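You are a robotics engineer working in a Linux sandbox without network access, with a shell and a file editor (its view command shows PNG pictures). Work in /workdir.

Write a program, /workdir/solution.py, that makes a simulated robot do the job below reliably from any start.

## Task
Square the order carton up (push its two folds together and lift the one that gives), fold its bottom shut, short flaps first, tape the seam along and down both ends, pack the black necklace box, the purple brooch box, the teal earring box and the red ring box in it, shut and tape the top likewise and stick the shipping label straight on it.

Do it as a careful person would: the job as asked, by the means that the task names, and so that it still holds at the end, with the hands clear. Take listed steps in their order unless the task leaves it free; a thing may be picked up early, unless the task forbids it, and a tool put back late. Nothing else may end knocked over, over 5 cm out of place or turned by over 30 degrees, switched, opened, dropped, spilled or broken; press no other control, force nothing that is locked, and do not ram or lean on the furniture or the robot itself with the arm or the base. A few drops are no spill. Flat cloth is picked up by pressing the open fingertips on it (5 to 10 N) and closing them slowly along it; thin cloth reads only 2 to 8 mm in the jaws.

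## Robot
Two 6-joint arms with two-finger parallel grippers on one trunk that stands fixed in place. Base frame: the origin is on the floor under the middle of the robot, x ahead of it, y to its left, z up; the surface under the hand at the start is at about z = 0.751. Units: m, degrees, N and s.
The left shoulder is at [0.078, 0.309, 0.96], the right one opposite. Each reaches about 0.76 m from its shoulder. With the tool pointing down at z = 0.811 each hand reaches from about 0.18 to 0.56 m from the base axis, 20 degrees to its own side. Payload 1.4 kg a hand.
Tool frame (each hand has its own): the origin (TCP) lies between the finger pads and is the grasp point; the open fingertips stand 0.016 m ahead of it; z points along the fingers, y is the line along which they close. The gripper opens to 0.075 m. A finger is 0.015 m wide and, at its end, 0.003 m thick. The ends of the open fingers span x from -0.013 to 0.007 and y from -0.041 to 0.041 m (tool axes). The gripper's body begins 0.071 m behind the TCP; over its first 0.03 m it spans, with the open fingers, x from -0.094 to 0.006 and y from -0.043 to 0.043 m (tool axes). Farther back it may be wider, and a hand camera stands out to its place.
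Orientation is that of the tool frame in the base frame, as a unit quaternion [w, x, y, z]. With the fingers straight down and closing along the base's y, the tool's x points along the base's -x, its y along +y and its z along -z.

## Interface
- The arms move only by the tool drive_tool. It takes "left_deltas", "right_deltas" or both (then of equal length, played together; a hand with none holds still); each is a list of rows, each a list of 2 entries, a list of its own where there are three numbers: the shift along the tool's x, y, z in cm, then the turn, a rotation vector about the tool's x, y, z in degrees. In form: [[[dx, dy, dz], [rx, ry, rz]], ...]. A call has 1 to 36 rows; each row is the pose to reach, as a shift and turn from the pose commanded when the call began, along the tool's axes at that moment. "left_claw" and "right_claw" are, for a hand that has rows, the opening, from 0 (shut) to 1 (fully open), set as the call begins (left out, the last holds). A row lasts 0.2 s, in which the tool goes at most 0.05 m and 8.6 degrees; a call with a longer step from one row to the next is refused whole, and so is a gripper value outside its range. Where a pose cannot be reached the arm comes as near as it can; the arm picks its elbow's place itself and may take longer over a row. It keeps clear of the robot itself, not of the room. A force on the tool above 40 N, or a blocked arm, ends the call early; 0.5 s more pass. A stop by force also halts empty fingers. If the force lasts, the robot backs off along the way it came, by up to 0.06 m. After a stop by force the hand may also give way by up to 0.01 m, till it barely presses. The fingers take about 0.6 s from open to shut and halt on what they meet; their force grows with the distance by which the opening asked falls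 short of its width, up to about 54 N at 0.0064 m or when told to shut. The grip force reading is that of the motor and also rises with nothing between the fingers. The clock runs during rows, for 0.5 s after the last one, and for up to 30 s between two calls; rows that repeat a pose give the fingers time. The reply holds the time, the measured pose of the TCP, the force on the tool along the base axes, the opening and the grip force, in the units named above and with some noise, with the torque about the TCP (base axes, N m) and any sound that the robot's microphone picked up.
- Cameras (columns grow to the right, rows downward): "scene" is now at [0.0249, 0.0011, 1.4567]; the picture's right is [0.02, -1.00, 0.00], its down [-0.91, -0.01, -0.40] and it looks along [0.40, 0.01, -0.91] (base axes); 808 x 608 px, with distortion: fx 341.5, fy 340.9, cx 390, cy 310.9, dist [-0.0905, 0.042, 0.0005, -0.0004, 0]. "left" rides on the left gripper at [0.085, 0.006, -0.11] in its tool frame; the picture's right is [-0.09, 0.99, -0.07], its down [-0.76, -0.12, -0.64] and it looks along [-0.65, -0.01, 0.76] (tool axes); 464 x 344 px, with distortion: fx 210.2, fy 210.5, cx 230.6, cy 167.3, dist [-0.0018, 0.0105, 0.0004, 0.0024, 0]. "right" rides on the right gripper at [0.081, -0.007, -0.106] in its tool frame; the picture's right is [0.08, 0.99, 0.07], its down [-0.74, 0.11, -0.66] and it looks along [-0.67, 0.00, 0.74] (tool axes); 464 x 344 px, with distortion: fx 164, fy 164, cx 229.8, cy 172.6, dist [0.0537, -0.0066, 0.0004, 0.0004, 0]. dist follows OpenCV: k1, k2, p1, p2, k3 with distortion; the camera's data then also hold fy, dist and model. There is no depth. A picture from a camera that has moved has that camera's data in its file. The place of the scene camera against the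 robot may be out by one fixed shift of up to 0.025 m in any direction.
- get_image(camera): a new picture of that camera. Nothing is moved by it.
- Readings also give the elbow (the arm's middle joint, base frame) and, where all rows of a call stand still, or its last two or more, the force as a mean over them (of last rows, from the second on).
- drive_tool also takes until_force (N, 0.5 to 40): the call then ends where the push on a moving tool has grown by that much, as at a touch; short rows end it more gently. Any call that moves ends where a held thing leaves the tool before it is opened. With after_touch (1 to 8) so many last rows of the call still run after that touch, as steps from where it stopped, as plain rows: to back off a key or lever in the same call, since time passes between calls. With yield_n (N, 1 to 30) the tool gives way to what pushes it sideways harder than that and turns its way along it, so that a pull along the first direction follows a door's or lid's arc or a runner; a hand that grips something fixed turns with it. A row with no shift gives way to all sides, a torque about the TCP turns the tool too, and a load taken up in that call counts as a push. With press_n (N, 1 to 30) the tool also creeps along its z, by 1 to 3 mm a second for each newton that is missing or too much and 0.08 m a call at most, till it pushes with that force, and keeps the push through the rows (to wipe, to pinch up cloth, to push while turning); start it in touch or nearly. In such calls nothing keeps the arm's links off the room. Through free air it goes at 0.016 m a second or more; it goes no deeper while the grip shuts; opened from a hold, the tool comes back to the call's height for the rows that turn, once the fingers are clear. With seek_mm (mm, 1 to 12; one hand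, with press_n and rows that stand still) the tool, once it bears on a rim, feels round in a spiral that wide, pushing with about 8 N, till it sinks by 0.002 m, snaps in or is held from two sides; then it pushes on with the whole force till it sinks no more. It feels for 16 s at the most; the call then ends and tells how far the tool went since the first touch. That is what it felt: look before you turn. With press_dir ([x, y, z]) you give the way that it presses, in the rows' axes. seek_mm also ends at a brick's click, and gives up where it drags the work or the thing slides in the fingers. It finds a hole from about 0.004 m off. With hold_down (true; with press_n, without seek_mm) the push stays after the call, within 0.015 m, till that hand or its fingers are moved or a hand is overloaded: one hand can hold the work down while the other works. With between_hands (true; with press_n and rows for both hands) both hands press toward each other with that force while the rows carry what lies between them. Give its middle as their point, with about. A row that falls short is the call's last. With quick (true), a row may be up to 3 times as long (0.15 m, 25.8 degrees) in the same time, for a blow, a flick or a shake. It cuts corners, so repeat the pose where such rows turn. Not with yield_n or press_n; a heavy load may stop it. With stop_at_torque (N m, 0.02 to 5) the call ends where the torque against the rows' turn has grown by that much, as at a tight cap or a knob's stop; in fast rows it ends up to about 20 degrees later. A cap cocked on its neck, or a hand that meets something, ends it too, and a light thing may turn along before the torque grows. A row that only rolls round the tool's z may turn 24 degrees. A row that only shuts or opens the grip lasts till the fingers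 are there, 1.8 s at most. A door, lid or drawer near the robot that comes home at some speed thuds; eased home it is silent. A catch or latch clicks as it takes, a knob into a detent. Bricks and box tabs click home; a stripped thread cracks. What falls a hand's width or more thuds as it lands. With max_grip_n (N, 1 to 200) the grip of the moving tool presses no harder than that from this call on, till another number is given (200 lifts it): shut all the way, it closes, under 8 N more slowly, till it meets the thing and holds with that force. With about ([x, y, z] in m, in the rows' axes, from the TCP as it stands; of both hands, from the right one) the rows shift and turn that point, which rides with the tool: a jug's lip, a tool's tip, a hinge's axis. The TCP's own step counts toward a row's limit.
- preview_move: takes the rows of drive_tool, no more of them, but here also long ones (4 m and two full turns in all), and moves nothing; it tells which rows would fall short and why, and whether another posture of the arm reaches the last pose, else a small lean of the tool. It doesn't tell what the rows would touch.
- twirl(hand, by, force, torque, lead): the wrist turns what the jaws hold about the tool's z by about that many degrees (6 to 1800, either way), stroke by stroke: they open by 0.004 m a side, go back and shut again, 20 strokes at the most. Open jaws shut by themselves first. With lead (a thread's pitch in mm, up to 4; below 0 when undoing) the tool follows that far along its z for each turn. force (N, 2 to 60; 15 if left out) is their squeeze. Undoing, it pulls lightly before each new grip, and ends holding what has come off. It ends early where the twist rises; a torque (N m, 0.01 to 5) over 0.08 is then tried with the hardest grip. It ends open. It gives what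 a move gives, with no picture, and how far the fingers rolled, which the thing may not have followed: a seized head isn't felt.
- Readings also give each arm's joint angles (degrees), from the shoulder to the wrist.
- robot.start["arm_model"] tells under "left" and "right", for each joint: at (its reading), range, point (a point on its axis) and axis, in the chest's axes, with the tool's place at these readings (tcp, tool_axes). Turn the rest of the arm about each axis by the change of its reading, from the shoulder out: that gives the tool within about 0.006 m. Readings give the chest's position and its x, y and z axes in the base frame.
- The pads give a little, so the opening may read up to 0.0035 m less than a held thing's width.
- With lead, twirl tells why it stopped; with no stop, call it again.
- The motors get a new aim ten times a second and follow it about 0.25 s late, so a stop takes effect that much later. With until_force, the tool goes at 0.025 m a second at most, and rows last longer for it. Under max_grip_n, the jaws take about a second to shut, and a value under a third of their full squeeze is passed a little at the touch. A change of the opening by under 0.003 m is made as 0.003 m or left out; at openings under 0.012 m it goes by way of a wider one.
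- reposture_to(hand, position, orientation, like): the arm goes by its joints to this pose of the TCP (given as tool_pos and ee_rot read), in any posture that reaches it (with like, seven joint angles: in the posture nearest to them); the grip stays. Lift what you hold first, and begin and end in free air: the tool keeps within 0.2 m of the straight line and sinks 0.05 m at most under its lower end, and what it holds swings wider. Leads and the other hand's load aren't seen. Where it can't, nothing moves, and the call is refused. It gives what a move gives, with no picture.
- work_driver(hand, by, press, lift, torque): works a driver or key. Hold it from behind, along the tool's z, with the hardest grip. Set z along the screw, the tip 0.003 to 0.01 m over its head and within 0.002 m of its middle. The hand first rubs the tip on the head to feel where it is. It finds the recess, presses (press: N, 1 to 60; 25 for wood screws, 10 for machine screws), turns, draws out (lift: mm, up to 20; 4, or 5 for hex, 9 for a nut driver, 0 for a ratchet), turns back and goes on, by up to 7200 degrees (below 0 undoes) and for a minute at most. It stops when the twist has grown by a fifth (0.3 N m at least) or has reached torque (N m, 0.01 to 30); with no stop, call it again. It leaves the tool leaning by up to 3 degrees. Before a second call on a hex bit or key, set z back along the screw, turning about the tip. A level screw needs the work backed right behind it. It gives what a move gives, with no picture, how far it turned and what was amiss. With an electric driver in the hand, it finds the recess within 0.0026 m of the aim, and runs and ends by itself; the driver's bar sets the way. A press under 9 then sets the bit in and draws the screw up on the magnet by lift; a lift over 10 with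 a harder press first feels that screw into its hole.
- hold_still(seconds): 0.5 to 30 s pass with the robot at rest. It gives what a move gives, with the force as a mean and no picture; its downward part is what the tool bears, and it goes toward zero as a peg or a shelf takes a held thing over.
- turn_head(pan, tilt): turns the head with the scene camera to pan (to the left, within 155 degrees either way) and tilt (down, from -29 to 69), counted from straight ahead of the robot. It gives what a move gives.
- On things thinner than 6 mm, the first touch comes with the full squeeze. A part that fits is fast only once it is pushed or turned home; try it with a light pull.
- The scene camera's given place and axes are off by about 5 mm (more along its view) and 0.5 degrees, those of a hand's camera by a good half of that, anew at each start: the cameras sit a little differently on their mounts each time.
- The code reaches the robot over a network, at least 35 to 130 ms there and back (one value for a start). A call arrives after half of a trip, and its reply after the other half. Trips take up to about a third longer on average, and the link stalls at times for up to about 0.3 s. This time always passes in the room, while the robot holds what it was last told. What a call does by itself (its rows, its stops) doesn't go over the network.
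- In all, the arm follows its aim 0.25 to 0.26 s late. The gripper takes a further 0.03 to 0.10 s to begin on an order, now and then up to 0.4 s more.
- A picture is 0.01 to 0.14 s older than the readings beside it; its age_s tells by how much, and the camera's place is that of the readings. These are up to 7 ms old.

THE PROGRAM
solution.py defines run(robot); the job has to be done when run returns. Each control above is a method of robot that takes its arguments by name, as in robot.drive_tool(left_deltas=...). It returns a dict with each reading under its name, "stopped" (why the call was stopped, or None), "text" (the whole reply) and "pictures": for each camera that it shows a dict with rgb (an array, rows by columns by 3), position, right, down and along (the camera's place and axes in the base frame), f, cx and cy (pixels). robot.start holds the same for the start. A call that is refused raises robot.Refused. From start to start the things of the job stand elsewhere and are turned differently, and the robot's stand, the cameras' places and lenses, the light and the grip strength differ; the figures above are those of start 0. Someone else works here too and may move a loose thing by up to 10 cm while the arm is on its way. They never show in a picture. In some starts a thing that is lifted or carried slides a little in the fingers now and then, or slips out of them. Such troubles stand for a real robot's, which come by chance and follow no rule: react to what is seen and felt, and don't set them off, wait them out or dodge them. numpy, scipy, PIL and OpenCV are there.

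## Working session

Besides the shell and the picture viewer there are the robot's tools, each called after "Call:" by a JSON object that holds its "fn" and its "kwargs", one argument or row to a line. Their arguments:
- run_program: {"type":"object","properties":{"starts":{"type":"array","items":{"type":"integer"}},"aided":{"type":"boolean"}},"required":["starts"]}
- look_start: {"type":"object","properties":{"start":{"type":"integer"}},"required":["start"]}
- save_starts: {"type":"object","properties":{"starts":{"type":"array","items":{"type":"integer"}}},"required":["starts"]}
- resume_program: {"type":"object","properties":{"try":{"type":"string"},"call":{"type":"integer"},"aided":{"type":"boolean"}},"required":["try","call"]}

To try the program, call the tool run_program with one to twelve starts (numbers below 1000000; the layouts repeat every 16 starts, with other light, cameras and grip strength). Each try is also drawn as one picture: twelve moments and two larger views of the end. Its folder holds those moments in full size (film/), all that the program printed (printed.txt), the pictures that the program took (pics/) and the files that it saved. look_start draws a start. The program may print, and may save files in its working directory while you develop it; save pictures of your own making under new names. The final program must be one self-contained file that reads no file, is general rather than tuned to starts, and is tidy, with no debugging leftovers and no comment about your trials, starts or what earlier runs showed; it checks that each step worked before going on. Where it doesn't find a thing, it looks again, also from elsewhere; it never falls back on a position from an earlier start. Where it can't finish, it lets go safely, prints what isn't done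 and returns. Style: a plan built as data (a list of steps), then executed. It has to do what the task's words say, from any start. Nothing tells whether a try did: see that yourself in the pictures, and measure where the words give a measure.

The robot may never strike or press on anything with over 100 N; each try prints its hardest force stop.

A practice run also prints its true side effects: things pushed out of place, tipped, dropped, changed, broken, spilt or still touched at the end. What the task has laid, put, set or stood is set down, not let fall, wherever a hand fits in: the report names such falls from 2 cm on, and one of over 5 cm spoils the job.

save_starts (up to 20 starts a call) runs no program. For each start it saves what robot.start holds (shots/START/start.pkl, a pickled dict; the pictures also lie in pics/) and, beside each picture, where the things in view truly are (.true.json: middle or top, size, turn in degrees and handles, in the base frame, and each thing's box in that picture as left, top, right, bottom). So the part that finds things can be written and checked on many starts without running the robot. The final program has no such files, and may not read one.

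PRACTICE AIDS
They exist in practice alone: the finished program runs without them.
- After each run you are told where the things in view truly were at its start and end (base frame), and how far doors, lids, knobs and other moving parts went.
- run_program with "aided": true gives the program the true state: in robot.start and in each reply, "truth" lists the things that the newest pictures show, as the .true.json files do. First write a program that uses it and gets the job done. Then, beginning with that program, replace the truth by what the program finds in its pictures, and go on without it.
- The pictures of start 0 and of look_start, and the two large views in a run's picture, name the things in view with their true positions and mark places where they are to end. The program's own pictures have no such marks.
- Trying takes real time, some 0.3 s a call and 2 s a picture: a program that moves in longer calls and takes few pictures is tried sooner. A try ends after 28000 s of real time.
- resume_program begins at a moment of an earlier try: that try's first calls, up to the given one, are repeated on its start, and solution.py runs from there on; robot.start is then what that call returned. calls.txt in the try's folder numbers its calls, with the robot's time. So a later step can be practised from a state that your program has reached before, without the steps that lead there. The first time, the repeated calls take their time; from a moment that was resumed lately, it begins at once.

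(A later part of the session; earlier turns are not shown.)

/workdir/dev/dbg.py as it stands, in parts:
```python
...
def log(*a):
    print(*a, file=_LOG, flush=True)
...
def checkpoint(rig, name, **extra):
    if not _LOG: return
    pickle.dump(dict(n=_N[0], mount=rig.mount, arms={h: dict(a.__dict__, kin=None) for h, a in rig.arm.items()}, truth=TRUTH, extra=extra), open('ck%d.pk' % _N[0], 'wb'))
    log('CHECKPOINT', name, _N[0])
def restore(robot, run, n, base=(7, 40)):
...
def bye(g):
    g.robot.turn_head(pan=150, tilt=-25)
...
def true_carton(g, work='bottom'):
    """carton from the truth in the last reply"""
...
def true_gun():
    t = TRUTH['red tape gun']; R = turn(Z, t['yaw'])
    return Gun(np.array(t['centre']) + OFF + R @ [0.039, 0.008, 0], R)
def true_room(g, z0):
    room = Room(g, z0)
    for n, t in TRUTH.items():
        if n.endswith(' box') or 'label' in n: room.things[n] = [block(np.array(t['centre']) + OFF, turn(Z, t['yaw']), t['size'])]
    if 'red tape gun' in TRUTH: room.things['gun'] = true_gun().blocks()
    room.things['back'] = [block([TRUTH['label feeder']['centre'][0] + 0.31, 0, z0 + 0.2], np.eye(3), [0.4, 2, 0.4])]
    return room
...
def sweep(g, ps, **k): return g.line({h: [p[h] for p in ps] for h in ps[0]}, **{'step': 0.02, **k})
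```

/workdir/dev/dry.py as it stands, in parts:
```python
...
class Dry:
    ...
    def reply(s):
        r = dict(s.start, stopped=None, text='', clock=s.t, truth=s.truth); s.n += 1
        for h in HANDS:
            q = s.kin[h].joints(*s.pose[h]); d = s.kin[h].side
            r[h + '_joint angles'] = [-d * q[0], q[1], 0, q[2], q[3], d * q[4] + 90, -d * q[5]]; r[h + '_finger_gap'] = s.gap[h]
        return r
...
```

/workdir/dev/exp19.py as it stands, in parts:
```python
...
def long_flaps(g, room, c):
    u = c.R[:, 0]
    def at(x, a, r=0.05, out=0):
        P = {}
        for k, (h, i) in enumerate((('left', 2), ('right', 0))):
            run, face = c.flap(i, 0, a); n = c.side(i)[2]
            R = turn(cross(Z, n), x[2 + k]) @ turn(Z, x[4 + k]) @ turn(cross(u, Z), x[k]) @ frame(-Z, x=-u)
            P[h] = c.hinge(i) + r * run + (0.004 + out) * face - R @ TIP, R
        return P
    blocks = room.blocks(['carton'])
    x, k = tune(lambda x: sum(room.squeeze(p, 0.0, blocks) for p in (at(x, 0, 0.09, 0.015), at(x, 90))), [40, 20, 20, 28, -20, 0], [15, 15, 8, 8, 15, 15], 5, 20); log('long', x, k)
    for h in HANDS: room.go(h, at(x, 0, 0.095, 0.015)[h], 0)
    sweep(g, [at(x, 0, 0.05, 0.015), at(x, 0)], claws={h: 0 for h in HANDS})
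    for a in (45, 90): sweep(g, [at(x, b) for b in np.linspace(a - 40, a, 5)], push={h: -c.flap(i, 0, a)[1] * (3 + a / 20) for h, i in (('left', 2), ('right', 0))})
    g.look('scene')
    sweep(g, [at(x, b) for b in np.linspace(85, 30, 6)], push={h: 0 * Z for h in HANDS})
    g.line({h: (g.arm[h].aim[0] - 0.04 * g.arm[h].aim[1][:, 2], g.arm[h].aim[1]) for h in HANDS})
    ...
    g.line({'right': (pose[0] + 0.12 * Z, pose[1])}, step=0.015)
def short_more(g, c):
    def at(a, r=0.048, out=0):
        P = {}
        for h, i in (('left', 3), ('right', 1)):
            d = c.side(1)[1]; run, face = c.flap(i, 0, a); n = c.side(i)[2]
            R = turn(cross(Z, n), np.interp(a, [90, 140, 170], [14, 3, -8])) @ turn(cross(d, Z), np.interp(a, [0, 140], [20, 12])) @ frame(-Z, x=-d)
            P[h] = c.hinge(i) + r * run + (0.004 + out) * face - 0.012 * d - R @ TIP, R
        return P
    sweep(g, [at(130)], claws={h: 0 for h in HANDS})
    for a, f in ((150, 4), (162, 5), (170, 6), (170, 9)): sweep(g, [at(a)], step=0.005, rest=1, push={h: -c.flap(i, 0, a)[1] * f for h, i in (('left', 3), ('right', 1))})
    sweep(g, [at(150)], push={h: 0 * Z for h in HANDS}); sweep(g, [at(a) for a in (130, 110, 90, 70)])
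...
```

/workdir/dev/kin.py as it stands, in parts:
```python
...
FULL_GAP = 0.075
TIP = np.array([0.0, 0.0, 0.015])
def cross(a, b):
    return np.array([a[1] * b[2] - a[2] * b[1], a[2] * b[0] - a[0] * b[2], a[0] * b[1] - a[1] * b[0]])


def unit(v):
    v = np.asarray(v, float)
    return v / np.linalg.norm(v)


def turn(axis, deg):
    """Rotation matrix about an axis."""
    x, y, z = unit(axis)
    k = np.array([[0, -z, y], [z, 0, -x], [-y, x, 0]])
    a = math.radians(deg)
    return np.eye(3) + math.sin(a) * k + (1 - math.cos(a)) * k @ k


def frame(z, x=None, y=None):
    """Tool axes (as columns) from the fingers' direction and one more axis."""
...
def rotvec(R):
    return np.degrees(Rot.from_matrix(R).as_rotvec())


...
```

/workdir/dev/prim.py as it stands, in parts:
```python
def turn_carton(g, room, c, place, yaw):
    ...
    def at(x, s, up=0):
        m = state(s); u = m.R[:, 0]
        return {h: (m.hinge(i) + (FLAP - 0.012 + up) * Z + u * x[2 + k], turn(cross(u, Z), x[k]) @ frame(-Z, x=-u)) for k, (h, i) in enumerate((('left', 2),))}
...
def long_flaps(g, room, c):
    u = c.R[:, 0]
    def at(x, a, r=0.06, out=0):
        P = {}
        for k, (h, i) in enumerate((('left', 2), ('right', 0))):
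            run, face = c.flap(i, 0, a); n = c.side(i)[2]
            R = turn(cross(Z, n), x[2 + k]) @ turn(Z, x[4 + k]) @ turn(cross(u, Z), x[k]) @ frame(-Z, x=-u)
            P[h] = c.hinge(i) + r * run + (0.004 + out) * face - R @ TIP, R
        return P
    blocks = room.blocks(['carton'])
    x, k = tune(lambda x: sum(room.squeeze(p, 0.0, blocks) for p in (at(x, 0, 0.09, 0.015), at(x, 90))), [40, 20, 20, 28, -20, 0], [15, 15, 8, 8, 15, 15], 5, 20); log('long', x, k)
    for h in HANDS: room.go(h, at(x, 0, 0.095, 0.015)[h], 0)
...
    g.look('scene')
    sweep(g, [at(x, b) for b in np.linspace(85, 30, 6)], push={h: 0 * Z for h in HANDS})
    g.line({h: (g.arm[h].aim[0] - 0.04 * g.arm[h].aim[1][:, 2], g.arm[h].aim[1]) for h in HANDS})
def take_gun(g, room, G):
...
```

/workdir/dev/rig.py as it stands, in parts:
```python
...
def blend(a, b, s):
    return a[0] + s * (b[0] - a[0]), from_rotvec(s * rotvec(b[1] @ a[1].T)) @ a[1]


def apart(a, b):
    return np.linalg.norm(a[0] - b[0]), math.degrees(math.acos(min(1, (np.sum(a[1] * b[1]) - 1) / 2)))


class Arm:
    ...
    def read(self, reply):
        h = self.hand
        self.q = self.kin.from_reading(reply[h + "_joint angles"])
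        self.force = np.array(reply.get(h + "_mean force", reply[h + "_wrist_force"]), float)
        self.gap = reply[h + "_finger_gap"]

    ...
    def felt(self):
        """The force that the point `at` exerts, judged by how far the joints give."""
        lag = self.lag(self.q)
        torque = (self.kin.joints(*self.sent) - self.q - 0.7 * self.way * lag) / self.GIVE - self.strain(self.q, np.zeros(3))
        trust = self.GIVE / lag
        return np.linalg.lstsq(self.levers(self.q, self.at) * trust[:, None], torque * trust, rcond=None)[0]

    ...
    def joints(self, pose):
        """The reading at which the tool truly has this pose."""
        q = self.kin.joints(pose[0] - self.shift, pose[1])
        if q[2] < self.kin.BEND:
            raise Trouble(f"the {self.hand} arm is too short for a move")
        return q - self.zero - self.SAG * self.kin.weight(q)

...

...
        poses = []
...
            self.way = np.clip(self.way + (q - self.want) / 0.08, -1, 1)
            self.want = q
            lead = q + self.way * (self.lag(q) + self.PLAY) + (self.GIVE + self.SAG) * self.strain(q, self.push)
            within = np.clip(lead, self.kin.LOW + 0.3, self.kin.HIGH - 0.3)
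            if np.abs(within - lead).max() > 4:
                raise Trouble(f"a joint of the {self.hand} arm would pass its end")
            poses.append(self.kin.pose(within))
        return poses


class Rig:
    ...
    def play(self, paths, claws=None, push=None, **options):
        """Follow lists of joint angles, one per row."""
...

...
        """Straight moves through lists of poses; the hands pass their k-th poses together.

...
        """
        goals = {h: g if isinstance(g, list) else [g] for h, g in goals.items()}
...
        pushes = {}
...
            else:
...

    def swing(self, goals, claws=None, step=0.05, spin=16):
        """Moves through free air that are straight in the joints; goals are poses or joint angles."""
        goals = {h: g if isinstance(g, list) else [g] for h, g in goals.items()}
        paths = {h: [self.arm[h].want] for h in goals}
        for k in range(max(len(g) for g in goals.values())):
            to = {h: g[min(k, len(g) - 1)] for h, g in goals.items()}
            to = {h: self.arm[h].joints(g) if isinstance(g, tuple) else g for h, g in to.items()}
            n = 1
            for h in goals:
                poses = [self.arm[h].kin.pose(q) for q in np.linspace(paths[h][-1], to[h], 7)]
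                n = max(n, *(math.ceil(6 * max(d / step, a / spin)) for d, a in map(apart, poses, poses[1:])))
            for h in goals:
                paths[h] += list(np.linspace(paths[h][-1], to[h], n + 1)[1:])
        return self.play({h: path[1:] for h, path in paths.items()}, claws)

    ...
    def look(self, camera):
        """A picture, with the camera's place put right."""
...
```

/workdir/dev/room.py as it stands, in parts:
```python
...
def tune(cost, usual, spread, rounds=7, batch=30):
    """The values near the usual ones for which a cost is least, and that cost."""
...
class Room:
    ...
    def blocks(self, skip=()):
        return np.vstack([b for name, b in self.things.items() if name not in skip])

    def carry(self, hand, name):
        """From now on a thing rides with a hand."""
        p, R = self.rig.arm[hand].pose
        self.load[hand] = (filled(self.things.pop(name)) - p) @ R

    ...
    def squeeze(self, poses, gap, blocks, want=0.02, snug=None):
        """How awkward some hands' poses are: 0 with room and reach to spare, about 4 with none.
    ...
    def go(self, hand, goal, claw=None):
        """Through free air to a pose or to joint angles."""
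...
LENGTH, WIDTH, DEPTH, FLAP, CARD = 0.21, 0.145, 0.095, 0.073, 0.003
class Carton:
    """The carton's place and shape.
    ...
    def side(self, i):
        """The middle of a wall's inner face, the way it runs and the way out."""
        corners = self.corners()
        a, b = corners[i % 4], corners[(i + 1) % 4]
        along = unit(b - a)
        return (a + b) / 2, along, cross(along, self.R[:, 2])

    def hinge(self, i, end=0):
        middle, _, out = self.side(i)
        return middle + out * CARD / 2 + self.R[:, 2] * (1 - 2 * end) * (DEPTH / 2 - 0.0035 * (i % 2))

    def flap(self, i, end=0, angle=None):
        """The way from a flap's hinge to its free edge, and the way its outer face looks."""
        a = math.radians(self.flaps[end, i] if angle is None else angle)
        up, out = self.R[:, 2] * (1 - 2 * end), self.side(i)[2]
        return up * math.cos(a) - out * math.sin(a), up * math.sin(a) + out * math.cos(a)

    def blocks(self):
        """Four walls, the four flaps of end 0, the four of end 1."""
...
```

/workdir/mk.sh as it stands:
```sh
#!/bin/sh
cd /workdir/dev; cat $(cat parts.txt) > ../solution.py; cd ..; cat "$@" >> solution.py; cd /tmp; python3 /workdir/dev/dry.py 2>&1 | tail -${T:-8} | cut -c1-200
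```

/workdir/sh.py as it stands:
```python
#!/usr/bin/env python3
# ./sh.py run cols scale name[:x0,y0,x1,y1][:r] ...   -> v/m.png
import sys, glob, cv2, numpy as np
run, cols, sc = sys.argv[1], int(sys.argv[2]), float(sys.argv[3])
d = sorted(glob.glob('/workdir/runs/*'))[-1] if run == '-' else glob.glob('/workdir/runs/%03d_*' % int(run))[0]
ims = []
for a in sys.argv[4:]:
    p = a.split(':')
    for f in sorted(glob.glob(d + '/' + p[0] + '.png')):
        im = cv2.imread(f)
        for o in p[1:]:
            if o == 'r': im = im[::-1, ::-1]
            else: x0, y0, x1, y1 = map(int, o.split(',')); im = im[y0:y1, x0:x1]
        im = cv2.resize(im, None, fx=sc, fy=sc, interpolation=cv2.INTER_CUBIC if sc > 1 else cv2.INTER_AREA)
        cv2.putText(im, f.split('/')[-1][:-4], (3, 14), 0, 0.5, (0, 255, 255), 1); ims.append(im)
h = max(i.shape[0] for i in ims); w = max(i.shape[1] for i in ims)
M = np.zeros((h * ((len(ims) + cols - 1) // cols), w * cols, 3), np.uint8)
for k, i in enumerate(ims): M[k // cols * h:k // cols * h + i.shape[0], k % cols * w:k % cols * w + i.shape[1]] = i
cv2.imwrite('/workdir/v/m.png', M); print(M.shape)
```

```bash
cd /workdir
python3 - <<'E'
s=open('dev/rig.py').read()
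a=s.index('    def commands'); b=s.index('            self.way = np.clip')
s=s[:a]+'''    def commands(self, path, pushes=None):
        """Poses to command so that the readings follow a path of joint angles while the tool pushes."""
        poses = []
        for q, self.push in zip(path, pushes or [self.push] * len(path)):
'''+s[b:]
a=s.index('    def line'); b=s.index('    def swing')
s=s[:a]+'''    def line(self, goals, step=0.025, claws=None, rest=0, spin=7.5, push=None, **options):
        """Straight moves through lists of poses; the hands pass their k-th poses together.

        push gives the force that a hand exerts at each pose, or at the last one.
        """
        goals = {h: g if isinstance(g, list) else [g] for h, g in goals.items()}
        legs = max(len(g) for g in goals.values())
        goals = {h: [self.arm[h].aim] + g + g[-1:] * (legs - len(g)) for h, g in goals.items()}
        rows = [max(1, *(math.ceil(max(d / step, a / spin) - 0.05) for d, a in (apart(*g[k:k + 2]) for g in goals.values())))
                for k in range(legs)]
        marks = [(k, (i + 1) / n) for k, n in enumerate(rows) for i in range(n)] + [(legs - 1, 1.0)] * rest
        paths = {h: [self.arm[h].joints(blend(g[k], g[k + 1], s)) for k, s in marks] for h, g in goals.items()}
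        pushes = {}
        for h, force in (push or {}).items():
            if isinstance(force, list):
                force = [self.arm[h].push] + force
                pushes[h] = [force[k] + s * (force[k + 1] - force[k]) for k, s in marks]
            else:
                pushes[h] = list(np.linspace(self.arm[h].push, force, len(marks) + 1)[1:])
        return self.play(paths, claws, pushes, **options)

'''+s[b:]
open('dev/rig.py','w').write(s)

s=open('dev/exp19.py').read()
a=s.index('    sweep(g, [at(x, 0, 0.05, 0.015)'); b=s.index("    g.look('scene')\n    sweep(g, [at(x, b) for b in np.linspace(85")
s=s[:a]+'''    sweep(g, [at(x, 0, 0.06, 0.015), at(x, 0)])
    for As in (np.linspace(6, 30, 5), np.linspace(40, 60, 3), np.linspace(70, 90, 3)):
        sweep(g, [at(x, a, 0.06 - a / 90 * 0.008) for a in As], push={h: [-c.flap(i, 0, a)[1] * 5 * min(1, a / 15) for a in As] for h, i in (('left', 2), ('right', 0))})
'''+s[b:]
s=s.replace('def at(x, a, r=0.05, out=0)','def at(x, a, r=0.06, out=0)')
s=s[:s.index('def short_more')]
open('dev/prim.py','w').write(s)
E
cat > dev/exp20.py <<'E'
def hold_flaps(g, room, c):
    u = c.R[:, 0]; top = c.p + (DEPTH / 2 + 0.002) * Z
    R = turn(cross(u, Z), 50) @ frame(-Z, x=-u); p = top - 0.075 * u - R @ [0.007, 0, 0.015]
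    room.go('left', (p + 0.07 * Z, R), 0.85)
    g.line({'left': (p + 0.045 * Z, R)}, step=0.012)
    g.line({'left': (p + 0.025 * Z, R)}, step=0.006, push={'left': -10 * Z})
    g.line({'left': (p + 0.0 * Z, R)}, step=0.006, push={'left': -14 * Z}, claws={'left': 0.35})
def run(robot):
    g, ex = restore(robot, 25, 96); z0 = ex['z0']; g.look('scene')
    room = true_room(g, z0); c = true_carton(g); room.things['carton'] = c.blocks()
    turn_carton(g, room, c, [0.46, -0.18], -47); g.look('scene'); c = true_carton(g); room.things['carton'] = c.blocks()
    if hasattr(type(robot), 'DRY'): c = Carton([0.46, -0.18, c.p[2]], turn(Z, -47), 90, c.flaps); room.things['carton'] = c.blocks()
    long_flaps(g, room, c); g.look('scene')
    if not hasattr(type(robot), 'DRY'): c = true_carton(g)
    c.flaps[0, ::2] = 47; room.things['carton'] = c.blocks()
    take_gun(g, room, true_gun())
    hold_flaps(g, room, c); g.look('scene'); g.look('left')
    checkpoint(g, 'gun', z0=z0)
    bye(g)
E
T=30 ./mk.sh dev/prim.py dev/exp20.py | grep -v '~~' | head -14
```

```text
turn [60.727 17.76  -0.012  0.019] 0.0
long [ 55.591  20.393  23.952  26.208 -24.477  17.892] 0.7914004192852218
askew 6
dry ok: 29 calls, 33 s
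```

Call:
{"fn": "resume_program", "kwargs": {
  "try": "025_start3",
  "call": 96,
  "aided": true
}}

```text
start 3: the program ran to its end; ended at 161 s after 29 calls; force stops 0; side effects: order carton back is still touched; order gun is still touched; order carton left bottom is still touched; order carton back bottom is still touched; picture: runs/026_start3/film.png
truly, at the start (base frame, m): order carton middle [0.466, -0.13, 0.746], turned -87.0 degrees; black necklace box middle [0.392, 0.201, 0.759], turned -120.0 degrees; order carton inside top [0.424, -0.132, 0.82], turned -87.0 degrees; purple brooch box middle [0.351, 0.082, 0.761], turned -90.0 degrees; teal earring box middle [0.457, 0.096, 0.76], turned -101.0 degrees; red ring box middle [0.498, 0.204, 0.765], turned -83.0 degrees; shipping label middle [0.595, 0.101, 0.82], turned -95.0 degrees; order carton left bottom flap middle [0.384, -0.101, 0.752], turned to 0.0 degrees (shut 90.0, open 0.0); order carton front bottom flap middle [0.382, -0.133, 0.746], turned to 0.0 degrees (shut 90.0, open 0.0); order carton left wall middle [0.465, -0.097, 0.752], turned to 2.0 degrees (shut 90.0, open 0.0); order carton back bottom flap middle [0.389, -0.278, 0.755], turned to 0.0 degrees (shut 90.0, open 0.0); order carton back wall middle [0.473, -0.274, 0.755], turned to 178.0 degrees (shut 90.0, open 0.0); order carton left top flap middle [0.545, -0.093, 0.752], turned to 0.0 degrees (shut 90.0, open 0.0); order carton front top flap middle [0.55, -0.126, 0.746], turned to 0.0 degrees (shut 90.0, open 0.0); order carton back top flap middle [0.557, -0.271, 0.755], turned to 0.0 degrees (shut 90.0, open 0.0); label feeder middle [0.621, 0.098, 0.782], turned -95.0 degrees
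truly, at the end (base frame, m): order carton middle [0.318, -0.283, 0.873], turned -49.0 degrees; order carton inside top [0.371, -0.232, 0.915], turned -49.0 degrees; order carton left bottom flap middle [0.32, -0.175, 0.882], turned to 139.8 degrees (shut 90.0, open 0.0); red tape gun middle [0.551, -0.452, 0.891], turned 33.0 degrees; order carton left wall middle [0.307, -0.157, 0.864], turned to 87.3 degrees (shut 90.0, open 0.0); order carton back bottom flap middle [0.423, -0.19, 0.957], turned to 11.3 degrees (shut 90.0, open 0.0); order carton back wall middle [0.434, -0.191, 0.874], turned to 92.7 degrees (shut 90.0, open 0.0); order carton left top flap middle [0.312, -0.163, 0.783], turned to 0.6 degrees (shut 90.0, open 0.0); order carton front bottom flap middle [0.333, -0.261, 0.946], turned to 45.8 degrees (shut 90.0, open 0.0); order carton back top flap middle [0.442, -0.195, 0.79], turned to -5.6 degrees (shut 90.0, open 0.0); order carton right bottom flap middle [0.421, -0.287, 0.919], turned to 97.7 degrees (shut 90.0, open 0.0); order carton right wall middle [0.446, -0.318, 0.883], turned to 87.3 degrees (shut 90.0, open 0.0); order carton right top flap middle [0.45, -0.323, 0.803], turned to 1.0 degrees (shut 90.0, open 0.0); order carton front top flap middle [0.324, -0.288, 0.789], turned to 1.6 degrees (shut 90.0, open 0.0); bracelet sleeve middle [0.652, -0.697, 0.751], turned -90.0 degrees; sold stamp middle [0.627, -0.807, 0.78], turned -90.0 degrees
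truly, parts that move: order carton left bottom flap turns from 90 (shut) to 0 (open) degrees: 0 at the start, 0 to 172 on the way, 139.8 at the end; order carton front bottom flap turns from 90 (shut) to 0 (open) degrees: 0 at the start, -1.5 to 90.5 on the way, 45.8 at the end; order carton left wall turns from 90 (shut) to 0 (open) degrees: 2 at the start, 2 to 87.5 on the way, 87.3 at the end; order carton back bottom flap turns from 90 (shut) to 0 (open) degrees: 0 at the start, -1.5 to 20.6 on the way, 11.3 at the end; order carton back wall turns from 90 (shut) to 0 (open) degrees: 178 at the start, 92.6 to 178 on the way, 92.7 at the end; order carton left top flap turns from 90 (shut) to 0 (open) degrees: 0 at the start, -0.6 to 0.6 on the way, 0.6 at the end; order carton front top flap turns from 90 (shut) to 0 (open) degrees: 0 at the start, -0.2 to 6.6 on the way, 1.6 at the end; order carton back top flap turns from 90 (shut) to 0 (open) degrees: 0 at the start, -5.6 to 1.1 on the way, -5.6 at the end
```

```bash
cd /workdir && ./lg 24; ./sh.py - 3 0.8 '11[12]s:100,50,700,500' '12*s:100,50,700,500' '1*l:r'
```

```text
/workdir/runs/026_start3/
PIC 104s 
long [ 65.421  13.004  16.109  24.608 -39.019   1.612] 0.6864508723988568
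#105 t=133 l[530 -102 1009] e[1 1 0] f[0 0 0] g0.0  
#106 t=134 r[380 -238 1017] e[-1 1 -2] f[0 0 1] g0.0  
#107 t=136 l[519 -111 967] e[0 1 -7] f[0 -1 1] g0.0 r[390 -229 982] e[-2 0 -1] f[0 0 -1] g0.0  C[0.405,-0.226,0.865] y-47 t90
#108 t=137 l[502 -129 966] e[5 3 1] f[-3 -4 -2] g0.0 r[411 -208 975] e[-3 1 0] f[4 3 -3] g0.0  C[0.402,-0.227,0.865] y-48 t90 fbf=31 ftf=2.5 kbf=21 ktf=-1 rbf=105
#109 t=138 l[499 -135 941] e[17 11 -4] f[-3 -5 -4] g0.0 r[419 -200 948] e[-9 -5 -7] f[3 3 -5] g0.0  C[0.389,-0.236,0.865] y-49 t90 fbf=69 ftf=7 kbf=17 ktf=-1.9 lbf=100 lw=88 rbf=100
#110 t=139 l[489 -136 894] e[12 14 -24] f[-2 -2 -2] g0.0 r[423 -196 927] e[-10 -5 -1] f[4 2 -9] g0.0  C[0.376,-0.243,0.865] y-51 t90 fbf=90 ftf=0 kbf=9 ktf=1.1 lbf=98 lw=87 rbf=98
PIC 111s 
#112 t=141 l[497 -133 966] e[1 0 -2] f[0 0 -1] g0.0 r[414 -208 976] e[0 0 -1] f[-1 0 1] g0.0  C[0.365,-0.254,0.865] y-49 t90 fbf=46 ftf=1 ktf=0
#113 t=142 l[495 -94 976] e[-1 0 -2] f[0 1 1] g0.0 r[397 -213 1013] e[0 0 0] f[-1 0 1] g0.0  
PIC 114s 
askew 6
#115 t=147 r[521 -490 832] e[-1 1 -1] f[-1 0 1] g60.5  gun[0.552,-0.458,0.774] y28 t0
#116 t=148 r[520 -492 765] e[-2 -1 2] f[1 0 0] g60.2  gun[0.552,-0.458,0.775] y29 t1 rtf=1
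#117 t=150 r[521 -493 765] e[-1 -3 2] f[1 0 -1] g22.0  gun[0.552,-0.453,0.774] y33 t0
#118 t=152 r[522 -493 882] e[0 -2 -2] f[-1 0 0] g22.0  gun[0.552,-0.452,0.891] y33 t0
#119 t=154 l[367 -145 993] e[1 0 -4] f[-1 1 1] g64.0  C[0.346,-0.28,0.865] y-47 t90
#120 t=155 l[368 -145 975] e[1 0 3] f[0 -1 -1] g64.0  C[0.346,-0.281,0.865] y-46 t90
#121 t=156 l[353 -125 919] e[-14 21 -33] f[1 -1 -8] g64.0  C[0.325,-0.267,0.882] y-48 t90 kbf=10 lbf=117
#122 t=158 l[361 -129 908] e[-6 16 -20] f[0 -1 -13] g26.2  C[0.318,-0.283,0.873] y-49 t90 gun[0.551,-0.452,0.891] y33 t0 kbf=11 ktf=-6 lbf=140 ltf=1
PIC 123s 
PIC 124l 
CHECKPOINT gun 124
(360, 1440, 3)
```

View /workdir/v/m.png

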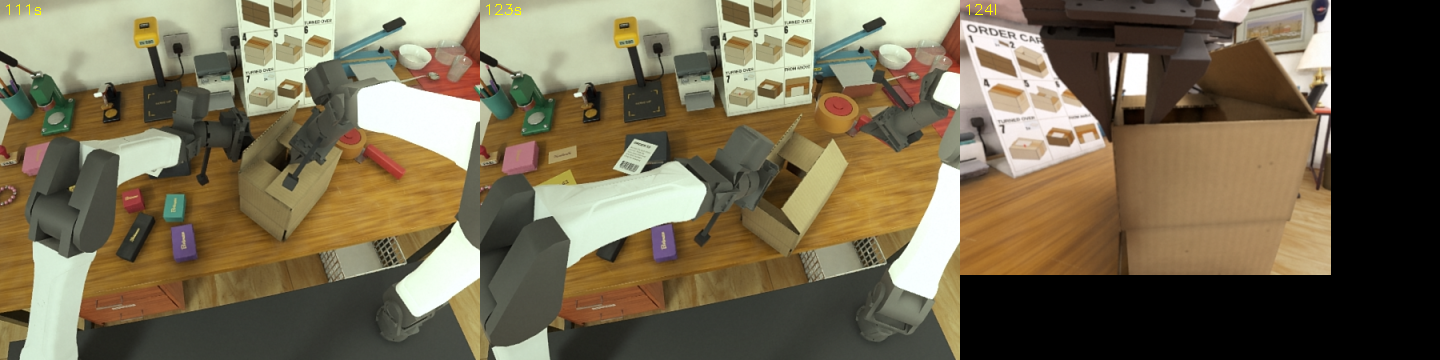

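```bash
cd /workdir
cat > dev/exp21.py <<'E'
def long_flaps(g, room, c):
    u = c.R[:, 0]; GAP = 0.028
    def left(x, a, r, out=0):
        run, face = c.flap(2, 0, a); R = turn(Z, x[1]) @ turn(cross(u, Z), x[0]) @ frame(-Z, x=-u)
        return c.hinge(2) + r * run + (0.0015 + out) * face + x[5] * u - R @ [0.007, GAP / 2, 0.015], R
    def right(x, a, r, out=0):
        run, face = c.flap(0, 0, a); n = c.side(0)[2]
        R = turn(cross(Z, n), x[2]) @ turn(Z, x[3]) @ turn(cross(u, Z), x[4]) @ frame(-Z, x=-u)
        return c.hinge(0) + (r + 0.002) * run + (0.004 + out) * face + (x[5] + 0.015) * u - R @ TIP, R
    blocks = room.blocks(['carton'])
    x, k = tune(lambda x: sum(room.squeeze(p, {'left': GAP, 'right': 0}, blocks) for p in ({'left': left(x, 0, 0.095), 'right': right(x, 0, 0.09, 0.015)}, {'left': left(x, 90, 0.059), 'right': right(x, 90, 0.03)})),
                [50, -10, 40, 0, 0, -0.05], [10, 10, 8, 15, 10, 0.008], 5, 20); log('long', x, k)
    room.go('left', left(x, 0, 0.095, 0.014), GAP / FULL_GAP); room.go('right', right(x, 0, 0.09, 0.015), 0)
    g.line({'left': [left(x, 0, 0.042, 0.012), left(x, 0, 0.042)], 'right': [right(x, 0, 0.06, 0.015), right(x, 0, 0.06)]})
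    flat = np.array([1, 1, 0])
    for As in (np.linspace(6, 42, 6), np.linspace(50, 90, 5)):
        F = [-c.flap(0, 0, a)[1] * 5 * min(1, a / 15) for a in As]
        g.line({'left': left(x, 8, 0.042), 'right': [right(x, a, 0.06 - a / 90 * 0.012) for a in As]}, push={'right': F, 'left': [-f * flat for f in F]})
    g.line({'left': [left(x, 0, 0.045, 0.004), left(x, 0, 0.06)], 'right': right(x, 90, 0.03)}, step=0.006, push={'right': -13 * Z})
    for As in (np.linspace(6, 42, 6), np.linspace(50, 90, 5)):
        F = [-c.flap(2, 0, a)[1] * 5 * min(1, a / 15) for a in As]
        g.line({'right': right(x, 90, 0.03), 'left': [left(x, a, 0.06) for a in As]}, push={'left': F, 'right': [-f * flat - 13 * Z for f in F]})
    g.look('scene')
    g.line({'left': left(x, 90, 0.06), 'right': right(x, 90, 0.03)}, rest=3, push={'left': -13 * Z, 'right': 0 * Z})
    g.line({'right': right(x, 90, -0.02, 0.04)})
def run(robot):
    g, ex = restore(robot, 26, 103); z0 = ex['z0']; g.look('scene')
    room = true_room(g, z0); c = true_carton(g); room.things['carton'] = c.blocks()
    long_flaps(g, room, c); g.look('scene'); g.look('left')
    c.flaps[0] = 90; room.things['carton'] = c.blocks()
    take_gun(g, room, true_gun())
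    checkpoint(g, 'gun', z0=z0)
    bye(g)
E
T=30 ./mk.sh dev/prim.py dev/exp21.py | grep -v '~~' | head -14
```

```text
long [ 51.476 -15.867  37.905   8.439   0.965  -0.05 ] 0.3251167996342035
askew 6
dry ok: 19 calls, 22 s
```

Call:
{"fn": "resume_program", "kwargs": {
  "try": "026_start3",
  "call": 103,
  "aided": true
}}

```text
start 3: the program ran to its end; ended at 158 s after 19 calls; force stops 0; side effects: order carton back is still touched; order carton left bottom is still touched; order carton back bottom is still touched; order gun is still touched; picture: runs/027_start3/film.png
truly, at the start (base frame, m): order carton middle [0.466, -0.13, 0.746], turned -87.0 degrees; black necklace box middle [0.392, 0.201, 0.759], turned -120.0 degrees; order carton inside top [0.424, -0.132, 0.82], turned -87.0 degrees; purple brooch box middle [0.351, 0.082, 0.761], turned -90.0 degrees; teal earring box middle [0.457, 0.096, 0.76], turned -101.0 degrees; red ring box middle [0.498, 0.204, 0.765], turned -83.0 degrees; shipping label middle [0.595, 0.101, 0.82], turned -95.0 degrees; order carton left bottom flap middle [0.384, -0.101, 0.752], turned to 0.0 degrees (shut 90.0, open 0.0); order carton front bottom flap middle [0.382, -0.133, 0.746], turned to 0.0 degrees (shut 90.0, open 0.0); order carton left wall middle [0.465, -0.097, 0.752], turned to 2.0 degrees (shut 90.0, open 0.0); order carton back bottom flap middle [0.389, -0.278, 0.755], turned to 0.0 degrees (shut 90.0, open 0.0); order carton back wall middle [0.473, -0.274, 0.755], turned to 178.0 degrees (shut 90.0, open 0.0); order carton left top flap middle [0.545, -0.093, 0.752], turned to 0.0 degrees (shut 90.0, open 0.0); order carton front top flap middle [0.55, -0.126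, 0.746], turned to 0.0 degrees (shut 90.0, open 0.0); order carton back top flap middle [0.557, -0.271, 0.755], turned to 0.0 degrees (shut 90.0, open 0.0); label feeder middle [0.621, 0.098, 0.782], turned -95.0 degrees
truly, at the end (base frame, m): order carton middle [0.387, -0.246, 0.862], turned -46.0 degrees; order carton left bottom flap middle [0.391, -0.146, 0.894], turned to 111.7 degrees (shut 90.0, open 0.0); red tape gun middle [0.547, -0.455, 0.89], turned 33.0 degrees; order carton left wall middle [0.368, -0.12, 0.864], turned to 87.5 degrees (shut 90.0, open 0.0); order carton back bottom flap middle [0.496, -0.15, 0.949], turned to 1.9 degrees (shut 90.0, open 0.0); order carton back wall middle [0.498, -0.148, 0.865], turned to 92.5 degrees (shut 90.0, open 0.0); order carton front bottom flap middle [0.407, -0.227, 0.932], turned to 52.2 degrees (shut 90.0, open 0.0); order carton left top flap middle [0.369, -0.119, 0.783], turned to -0.5 degrees (shut 90.0, open 0.0); order carton back top flap middle [0.501, -0.145, 0.781], turned to -4.8 degrees (shut 90.0, open 0.0); order carton right bottom flap middle [0.492, -0.247, 0.903], turned to 97.7 degrees (shut 90.0, open 0.0); order carton front top flap middle [0.396, -0.237, 0.78], turned to 17.7 degrees (shut 90.0, open 0.0); order carton right wall middle [0.516, -0.274, 0.864], turned to 87.5 degrees (shut 90.0, open 0.0); order carton right top flap middle [0.517, -0.272, 0.783], turned to 1.0 degrees (shut 90.0, open 0.0); bracelet sleeve middle [0.652, -0.697, 0.751], turned -90.0 degrees; sold stamp middle [0.627, -0.807, 0.78], turned -90.0 degrees; leaflet middle [0.878, -0.311, 0.939], turned -88.0 degrees
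truly, parts that move: order carton left bottom flap turns from 90 (shut) to 0 (open) degrees: 0 at the start, 0 to 111.8 on the way, 111.7 at the end; order carton front bottom flap turns from 90 (shut) to 0 (open) degrees: 0 at the start, -1 to 90.7 on the way, 52.2 at the end; order carton left wall turns from 90 (shut) to 0 (open) degrees: 2 at the start, 2 to 87.6 on the way, 87.5 at the end; order carton back bottom flap turns from 90 (shut) to 0 (open) degrees: 0 at the start, -1.5 to 12.5 on the way, 1.9 at the end; order carton back wall turns from 90 (shut) to 0 (open) degrees: 178 at the start, 92.4 to 178 on the way, 92.5 at the end; order carton left top flap turns from 90 (shut) to 0 (open) degrees: 0 at the start, -0.6 to 0 on the way, -0.5 at the end; order carton front top flap turns from 90 (shut) to 0 (open) degrees: 0 at the start, 0 to 17.8 on the way, 17.7 at the end; order carton back top flap turns from 90 (shut) to 0 (open) degrees: 0 at the start, -4.8 to 0.6 on the way, -4.8 at the end
```

```bash
cd /workdir && ./lg 24; ./sh.py - 3 0.8 '11*s:100,50,700,500' '1*l:r'
```

```text
/workdir/runs/027_start3/
PIC 104s C[0.405,-0.225,0.865] y-47 t90 fbf=-1 ktf=1 label[0.592,0.126,0.82] y-123 t0 lbf=106 ltf=-1 lw=87 rbf=106
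long [ 57.633 -10.36   39.378   0.282  -2.836  -0.051] 0.6410668946247364
#105 t=132 l[476 -82 1019] e[0 0 0] f[-1 1 1] g28.0  
#106 t=134 r[357 -217 1012] e[0 1 -2] f[-1 -1 1] g0.0  ftf=1
#107 t=136 l[467 -91 967] e[1 0 1] f[0 -1 -1] g28.0 r[367 -209 981] e[-2 -1 -2] f[1 1 -1] g0.0  C[0.404,-0.227,0.865] y-47 t90 ktf=0
#108 t=137 l[460 -97 967] e[-1 -2 2] f[-3 -2 0] g28.5 r[395 -182 964] e[-2 0 -2] f[3 3 -3] g0.0  C[0.407,-0.227,0.865] y-46 t90 fbf=40 ftf=0 kbf=9 lbf=105 rbf=105
#109 t=139 l[463 -94 966] e[2 1 0] f[-1 1 1] g28.3 r[408 -171 924] e[0 1 -1] f[-1 -1 -4] g0.0  C[0.405,-0.229,0.865] y-46 t90 fbf=91 ftf=3.0 kbf=2.5
#110 t=141 l[465 -91 981] e[0 0 -3] f[0 1 1] g28.0 r[395 -183 923] e[1 1 -3] f[-2 -2 -11] g0.0  C[0.393,-0.241,0.863] y-46 t89 ftf=14 kbf=-1.3
#111 t=142 l[440 -116 970] e[4 3 1] f[-3 -4 -4] g28.5 r[395 -183 923] e[0 0 -3] f[1 1 -11] g0.0  ftf=15 kbf=12
#112 t=144 l[439 -108 916] e[19 25 -10] f[-3 -3 -5] g28.5 r[392 -186 923] e[-3 -2 -3] f[0 0 -13] g0.0  C[0.39,-0.244,0.862] y-46 t89 ftf=18 kbf=2.2 ktf=-2.8 ltf=0
PIC 113s kbf=2.3
#114 t=146 l[434 -105 911] e[14 28 -15] f[-2 -4 -13] g28.5 r[392 -184 927] e[-3 0 1] f[1 1 -1] g0.0  C[0.389,-0.245,0.862] y-46 t89 fbf=86 ftf=17 kbf=2.0 ktf=-3.4 lbf=112 rbf=104
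#115 t=147 r[358 -217 963] e[0 0 -3] f[-1 -1 2] g0.0  C[0.388,-0.246,0.862] y-46 t89 fbf=52 ftf=18 kbf=1.9 ktf=-4 rbf=101
PIC 116s 
PIC 117l 
askew 6
#118 t=150 r[522 -489 832] e[0 2 -2] f[-1 0 1] g60.5  gun[0.552,-0.458,0.774] y28 t0 ktf=-5 rbf=98
#119 t=151 r[522 -491 766] e[0 -1 3] f[1 0 0] g60.2  C[0.387,-0.246,0.862] y-46 t89 gun[0.552,-0.458,0.775] y29 t1
#120 t=153 r[524 -493 766] e[2 -3 3] f[0 0 0] g22.0  gun[0.55,-0.456,0.775] y33 t1 lw=88
#121 t=155 r[523 -493 881] e[1 -2 -2] f[-1 0 1] g22.0  gun[0.547,-0.455,0.89] y33 t1
CHECKPOINT gun 121
(360, 1440, 3)
```

View /workdir/v/m.png

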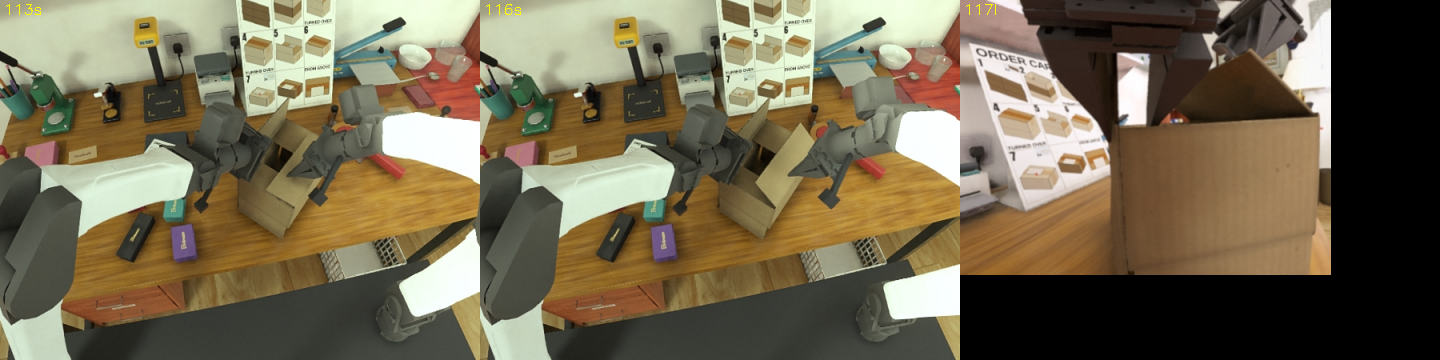

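```bash
cd /workdir
python3 - <<'E'
s=open('dev/exp21.py').read()
s=s.replace('GAP = 0.028','GAP = 0.032').replace('x[5] + 0.015','x[5] + 0.03').replace("'right': right(x, 90, 0.03)})),","'right': right(x, 90, 0.048)})),")
a=s.index("    g.line({'left': [left(x, 0, 0.045, 0.004)"); b=s.index("def run")
s=s[:a]+'''    pin = right(x, 90, 0.048)
    g.line({'left': [left(x, 0, 0.045, 0.004), left(x, 0, 0.06)], 'right': pin}, step=0.006, push={'right': -9 * Z})
    more = np.zeros(3); L = g.arm['left']
    for a in (15, 28, 40, 55, 72, 90):
        F = -c.flap(2, 0, a)[1] * 5 + more
        g.line({'right': pin, 'left': left(x, a, 0.06 - 0.003 * a / 90)}, step=0.007, push={'left': F, 'right': -0.6 * F * flat - 9 * Z})
        more = np.clip(more + L.felt - F, -3, 3)
    g.look('scene')
    g.line({'left': L.aim, 'right': pin}, rest=3, push={'left': -13 * Z, 'right': 0 * Z})
    g.line({'right': [(pin[0] + 0.015 * Z, pin[1]), right(x, 90, -0.02, 0.05)]})
'''+s[b:]
s=s.replace("    c.flaps[0] = 90","    if true_carton(g).flaps[0, 2] < 80 and not hasattr(type(robot), 'DRY'): return bye(g)\n    c.flaps[0] = 90")
open('dev/exp21.py','w').write(s)
E
T=30 ./mk.sh dev/prim.py dev/exp21.py | grep -v '~~' | head -14
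```

```text
long [ 61.183 -31.682  41.651   3.265  -3.216  -0.049] 0.2777394315834427
askew 6
dry ok: 23 calls, 25 s
```

Call:
{"fn": "resume_program", "kwargs": {
  "try": "026_start3",
  "call": 103,
  "aided": true
}}

```text
start 3: the program ran to its end; ended at 161 s after 23 calls; force stops 0; side effects: order carton back bottom is still touched; order carton front bottom is still touched; order gun is still touched; picture: runs/028_start3/film.png
truly, at the start (base frame, m): order carton middle [0.466, -0.13, 0.746], turned -87.0 degrees; black necklace box middle [0.392, 0.201, 0.759], turned -120.0 degrees; order carton inside top [0.424, -0.132, 0.82], turned -87.0 degrees; purple brooch box middle [0.351, 0.082, 0.761], turned -90.0 degrees; teal earring box middle [0.457, 0.096, 0.76], turned -101.0 degrees; red ring box middle [0.498, 0.204, 0.765], turned -83.0 degrees; shipping label middle [0.595, 0.101, 0.82], turned -95.0 degrees; order carton left bottom flap middle [0.384, -0.101, 0.752], turned to 0.0 degrees (shut 90.0, open 0.0); order carton front bottom flap middle [0.382, -0.133, 0.746], turned to 0.0 degrees (shut 90.0, open 0.0); order carton left wall middle [0.465, -0.097, 0.752], turned to 2.0 degrees (shut 90.0, open 0.0); order carton back bottom flap middle [0.389, -0.278, 0.755], turned to 0.0 degrees (shut 90.0, open 0.0); order carton back wall middle [0.473, -0.274, 0.755], turned to 178.0 degrees (shut 90.0, open 0.0); order carton left top flap middle [0.545, -0.093, 0.752], turned to 0.0 degrees (shut 90.0, open 0.0); order carton front top flap middle [0.55, -0.126, 0.746], turned to 0.0 degrees (shut 90.0, open 0.0); order carton back top flap middle [0.557, -0.271, 0.755], turned to 0.0 degrees (shut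 90.0, open 0.0); label feeder middle [0.621, 0.098, 0.782], turned -95.0 degrees
truly, at the end (base frame, m): order carton middle [0.408, -0.224, 0.865], turned -47.0 degrees; order carton left bottom flap middle [0.415, -0.125, 0.904], turned to 98.3 degrees (shut 90.0, open 0.0); red tape gun middle [0.547, -0.455, 0.89], turned 33.0 degrees; order carton left wall middle [0.392, -0.097, 0.865], turned to 87.3 degrees (shut 90.0, open 0.0); order carton front bottom flap middle [0.435, -0.199, 0.913], turned to 90.5 degrees (shut 90.0, open 0.0); order carton back bottom flap middle [0.494, -0.153, 0.913], turned to 90.5 degrees (shut 90.0, open 0.0); order carton back wall middle [0.521, -0.128, 0.865], turned to 92.7 degrees (shut 90.0, open 0.0); order carton left top flap middle [0.392, -0.097, 0.785], turned to -0.6 degrees (shut 90.0, open 0.0); order carton back top flap middle [0.52, -0.129, 0.781], turned to 1.5 degrees (shut 90.0, open 0.0); order carton front top flap middle [0.408, -0.223, 0.781], turned to 1.5 degrees (shut 90.0, open 0.0); order carton right wall middle [0.536, -0.254, 0.865], turned to 87.3 degrees (shut 90.0, open 0.0); order carton right top flap middle [0.536, -0.254, 0.785], turned to 1.0 degrees (shut 90.0, open 0.0); bracelet sleeve middle [0.652, -0.697, 0.751], turned -90.0 degrees; sold stamp middle [0.627, -0.807, 0.78], turned -90.0 degrees; leaflet middle [0.878, -0.311, 0.939], turned -88.0 degrees; ink pad middle [0.757, -0.801, 0.752], turned -177.0 degrees
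truly, parts that move: order carton left bottom flap turns from 90 (shut) to 0 (open) degrees: 0 at the start, 0 to 105.6 on the way, 98.3 at the end; order carton front bottom flap turns from 90 (shut) to 0 (open) degrees: 0 at the start, -1 to 90.5 on the way, 90.5 at the end; order carton left wall turns from 90 (shut) to 0 (open) degrees: 2 at the start, 2 to 87.3 on the way, 87.3 at the end; order carton back bottom flap turns from 90 (shut) to 0 (open) degrees: 0 at the start, -0.5 to 90.5 on the way, 90.5 at the end; order carton back wall turns from 90 (shut) to 0 (open) degrees: 178 at the start, 92.7 to 178 on the way, 92.7 at the end; order carton left top flap turns from 90 (shut) to 0 (open) degrees: 0 at the start, -0.6 to 0 on the way, -0.6 at the end; order carton front top flap turns from 90 (shut) to 0 (open) degrees: 0 at the start, -0.2 to 2.6 on the way, 1.5 at the end; order carton back top flap turns from 90 (shut) to 0 (open) degrees: 0 at the start, 0 to 1.5 on the way, 1.5 at the end
```

```bash
cd /workdir && ./lg 22
```

```text
/workdir/runs/028_start3/
#106 t=134 r[367 -228 1012] e[-1 0 -2] f[-1 -1 2] g0.0  ftf=1
#107 t=136 l[471 -85 980] e[5 -2 15] f[0 -2 -2] g32.3 r[376 -218 982] e[-2 0 -2] f[0 0 0] g0.0  C[0.406,-0.226,0.865] y-47 t90 kbf=2.2 ktf=0 lbf=104 rbf=104
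#108 t=138 l[462 -93 977] e[1 -6 12] f[-3 -2 -1] g32.5 r[402 -194 964] e[-5 -2 -3] f[4 4 -4] g0.0  C[0.409,-0.222,0.865] y-47 t90 fbf=34 ftf=0 kbf=15 lbf=98 rbf=98
#109 t=139 l[465 -90 979] e[4 -3 14] f[-1 0 -1] g32.3 r[416 -182 925] e[-2 0 -1] f[1 0 -6] g0.0  C[0.406,-0.225,0.865] y-47 t90 fbf=90 ftf=2.6 kbf=9
#110 t=141 l[467 -81 982] e[2 2 -1] f[0 0 0] g32.0 r[417 -181 926] e[-1 0 -1] f[0 0 -10] g0.0  C[0.407,-0.224,0.865] y-47 t90 ftf=2.3 kbf=3.3
#111 t=142 l[454 -95 980] e[0 -1 -1] f[-4 -3 -1] g32.5 r[416 -181 925] e[-1 0 -1] f[3 2 -10] g0.0  ftf=2.1 kbf=18
#112 t=143 l[446 -102 976] e[1 0 0] f[-4 -2 -2] g32.5 r[417 -181 925] e[-1 0 -1] f[2 2 -9] g0.0  kbf=28
#113 t=144 l[439 -109 970] e[2 0 0] f[-4 -2 -2] g32.5 r[417 -181 925] e[-1 0 -1] f[2 1 -10] g0.0  kbf=40
#114 t=145 l[431 -116 958] e[1 0 1] f[-3 -1 -3] g32.5 r[417 -182 926] e[-1 0 -1] f[2 1 -10] g0.0  kbf=55
#115 t=146 l[412 -121 930] e[-12 0 -12] f[-1 0 -2] g32.0 r[417 -181 926] e[-1 0 -1] f[2 0 -10] g0.0  ftf=2.0 kbf=88
#116 t=147 l[422 -122 925] e[-1 1 1] f[0 0 -3] g32.0 r[417 -181 925] e[-1 0 -1] f[0 -1 -9] g0.0  ftf=1.8 kbf=90
PIC 117s gun[0.552,-0.458,0.774] y28 t0 rtf=1
#118 t=149 l[419 -124 926] e[-3 -2 2] f[0 0 -13] g32.0 r[416 -180 925] e[-2 2 -1] f[0 0 0] g0.0  C[0.408,-0.224,0.865] y-47 t90 ftf=1.5
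#119 t=150 r[368 -226 975] e[0 1 -1] f[-2 -1 2] g0.0  
PIC 120s 
PIC 121l ktf=1.5
askew 6
#122 t=153 r[522 -491 832] e[0 0 -2] f[0 0 0] g60.5  
#123 t=155 r[522 -492 766] e[0 -1 2] f[1 0 -1] g60.2  gun[0.552,-0.458,0.775] y28 t1
#124 t=156 r[524 -494 766] e[2 -3 3] f[1 0 -1] g22.0  gun[0.55,-0.456,0.775] y33 t1
#125 t=158 r[522 -493 881] e[0 -3 -2] f[-1 0 0] g22.0  gun[0.547,-0.455,0.89] y33 t1
CHECKPOINT gun 125
```

```bash
cd /workdir
cat > dev/exp22.py <<'E'
def gunR(t, tilt):
    c = cross(Z, t); a = turn(c, 45 - tilt) @ unit(-t - Z); return np.c_[a, cross(c, a), c]
def news(g):
    for t in g.reply.get('truth') or []:
        if 'tape' in t['name'] and 'gun' not in t['name']: log('  T', t)
def run(robot):
    g, ex = restore(robot, 28, 125); z0 = ex['z0']; g.look('scene')
    room = true_room(g, z0); c = true_carton(g); room.things['carton'] = c.blocks()
    A = g.arm['right']; G = true_gun(); p, R = A.pose
    A.at = R.T @ (G.at(G.ROLLER) - p); RG = G.R.T @ R; log(A.at, rotvec(RG.T @ turn(Y, -25) @ frame(-Z, x=X)))
    room.carry('right', 'gun')
    t = -c.R[:, 0]; top = c.p + (DEPTH / 2 + 0.002) * Z
    def at(s, z, tilt):
        R = gunR(t, tilt) @ RG; return top + s * t + z * Z - R @ A.at, R
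    def where():
        p, R = A.pose; d = p + R @ A.at - top; k = cross(Z, t)
        log('   roller s %.0f c %.0f z %.0f' % (1000 * d @ t, 1000 * d @ k, 1000 * d[2]), 'F', np.round([A.felt @ t, A.felt @ k, A.felt[2]], 1)); news(g)
    def mv(ps, F, **k):
        g.line({'right': [at(*p) for p in ps]}, push={'right': F[0] * t + F[1] * Z}, **{'step': 0.006, **k}); where()
    room.go('right', at(-0.155, -0.045, 85)); where(); g.look('scene')
    mv([(-0.12, -0.045, 85)], (0, 0)); mv([(-0.12, -0.045, 85)], (3, 0), rest=2)
    mv([(-0.12, -0.02, 85)], (3, 1)); mv([(-0.12, 0.0, 85)], (3, 1)); mv([(-0.1165, 0.0085, 85)], (3, -1.5), step=0.003); mv([(-0.105, 0.012, 85)], (2, -4), step=0.003); g.look('scene')
    mv([(-0.08, 0.012, 85)], (2, -4)); mv([(-0.03, 0.012, 85)], (2, -4)); g.look('scene'); g.look('left'); g.look('right')
    checkpoint(g, 'taping', z0=z0, RG=RG, c=c.__dict__)
    bye(g)
E
T=30 ./mk.sh dev/exp22.py | grep -v '~~' | tail -4
```

```text
   roller s -74 c 2 z 10 F [ 0.5  0.6 -3.4]
   roller s -50 c 3 z 9 F [ 0.4  0.5 -3.5]
   roller s -2 c 4 z 9 F [ 0.4  0.5 -3.6]
dry ok: 16 calls, 17 s
```

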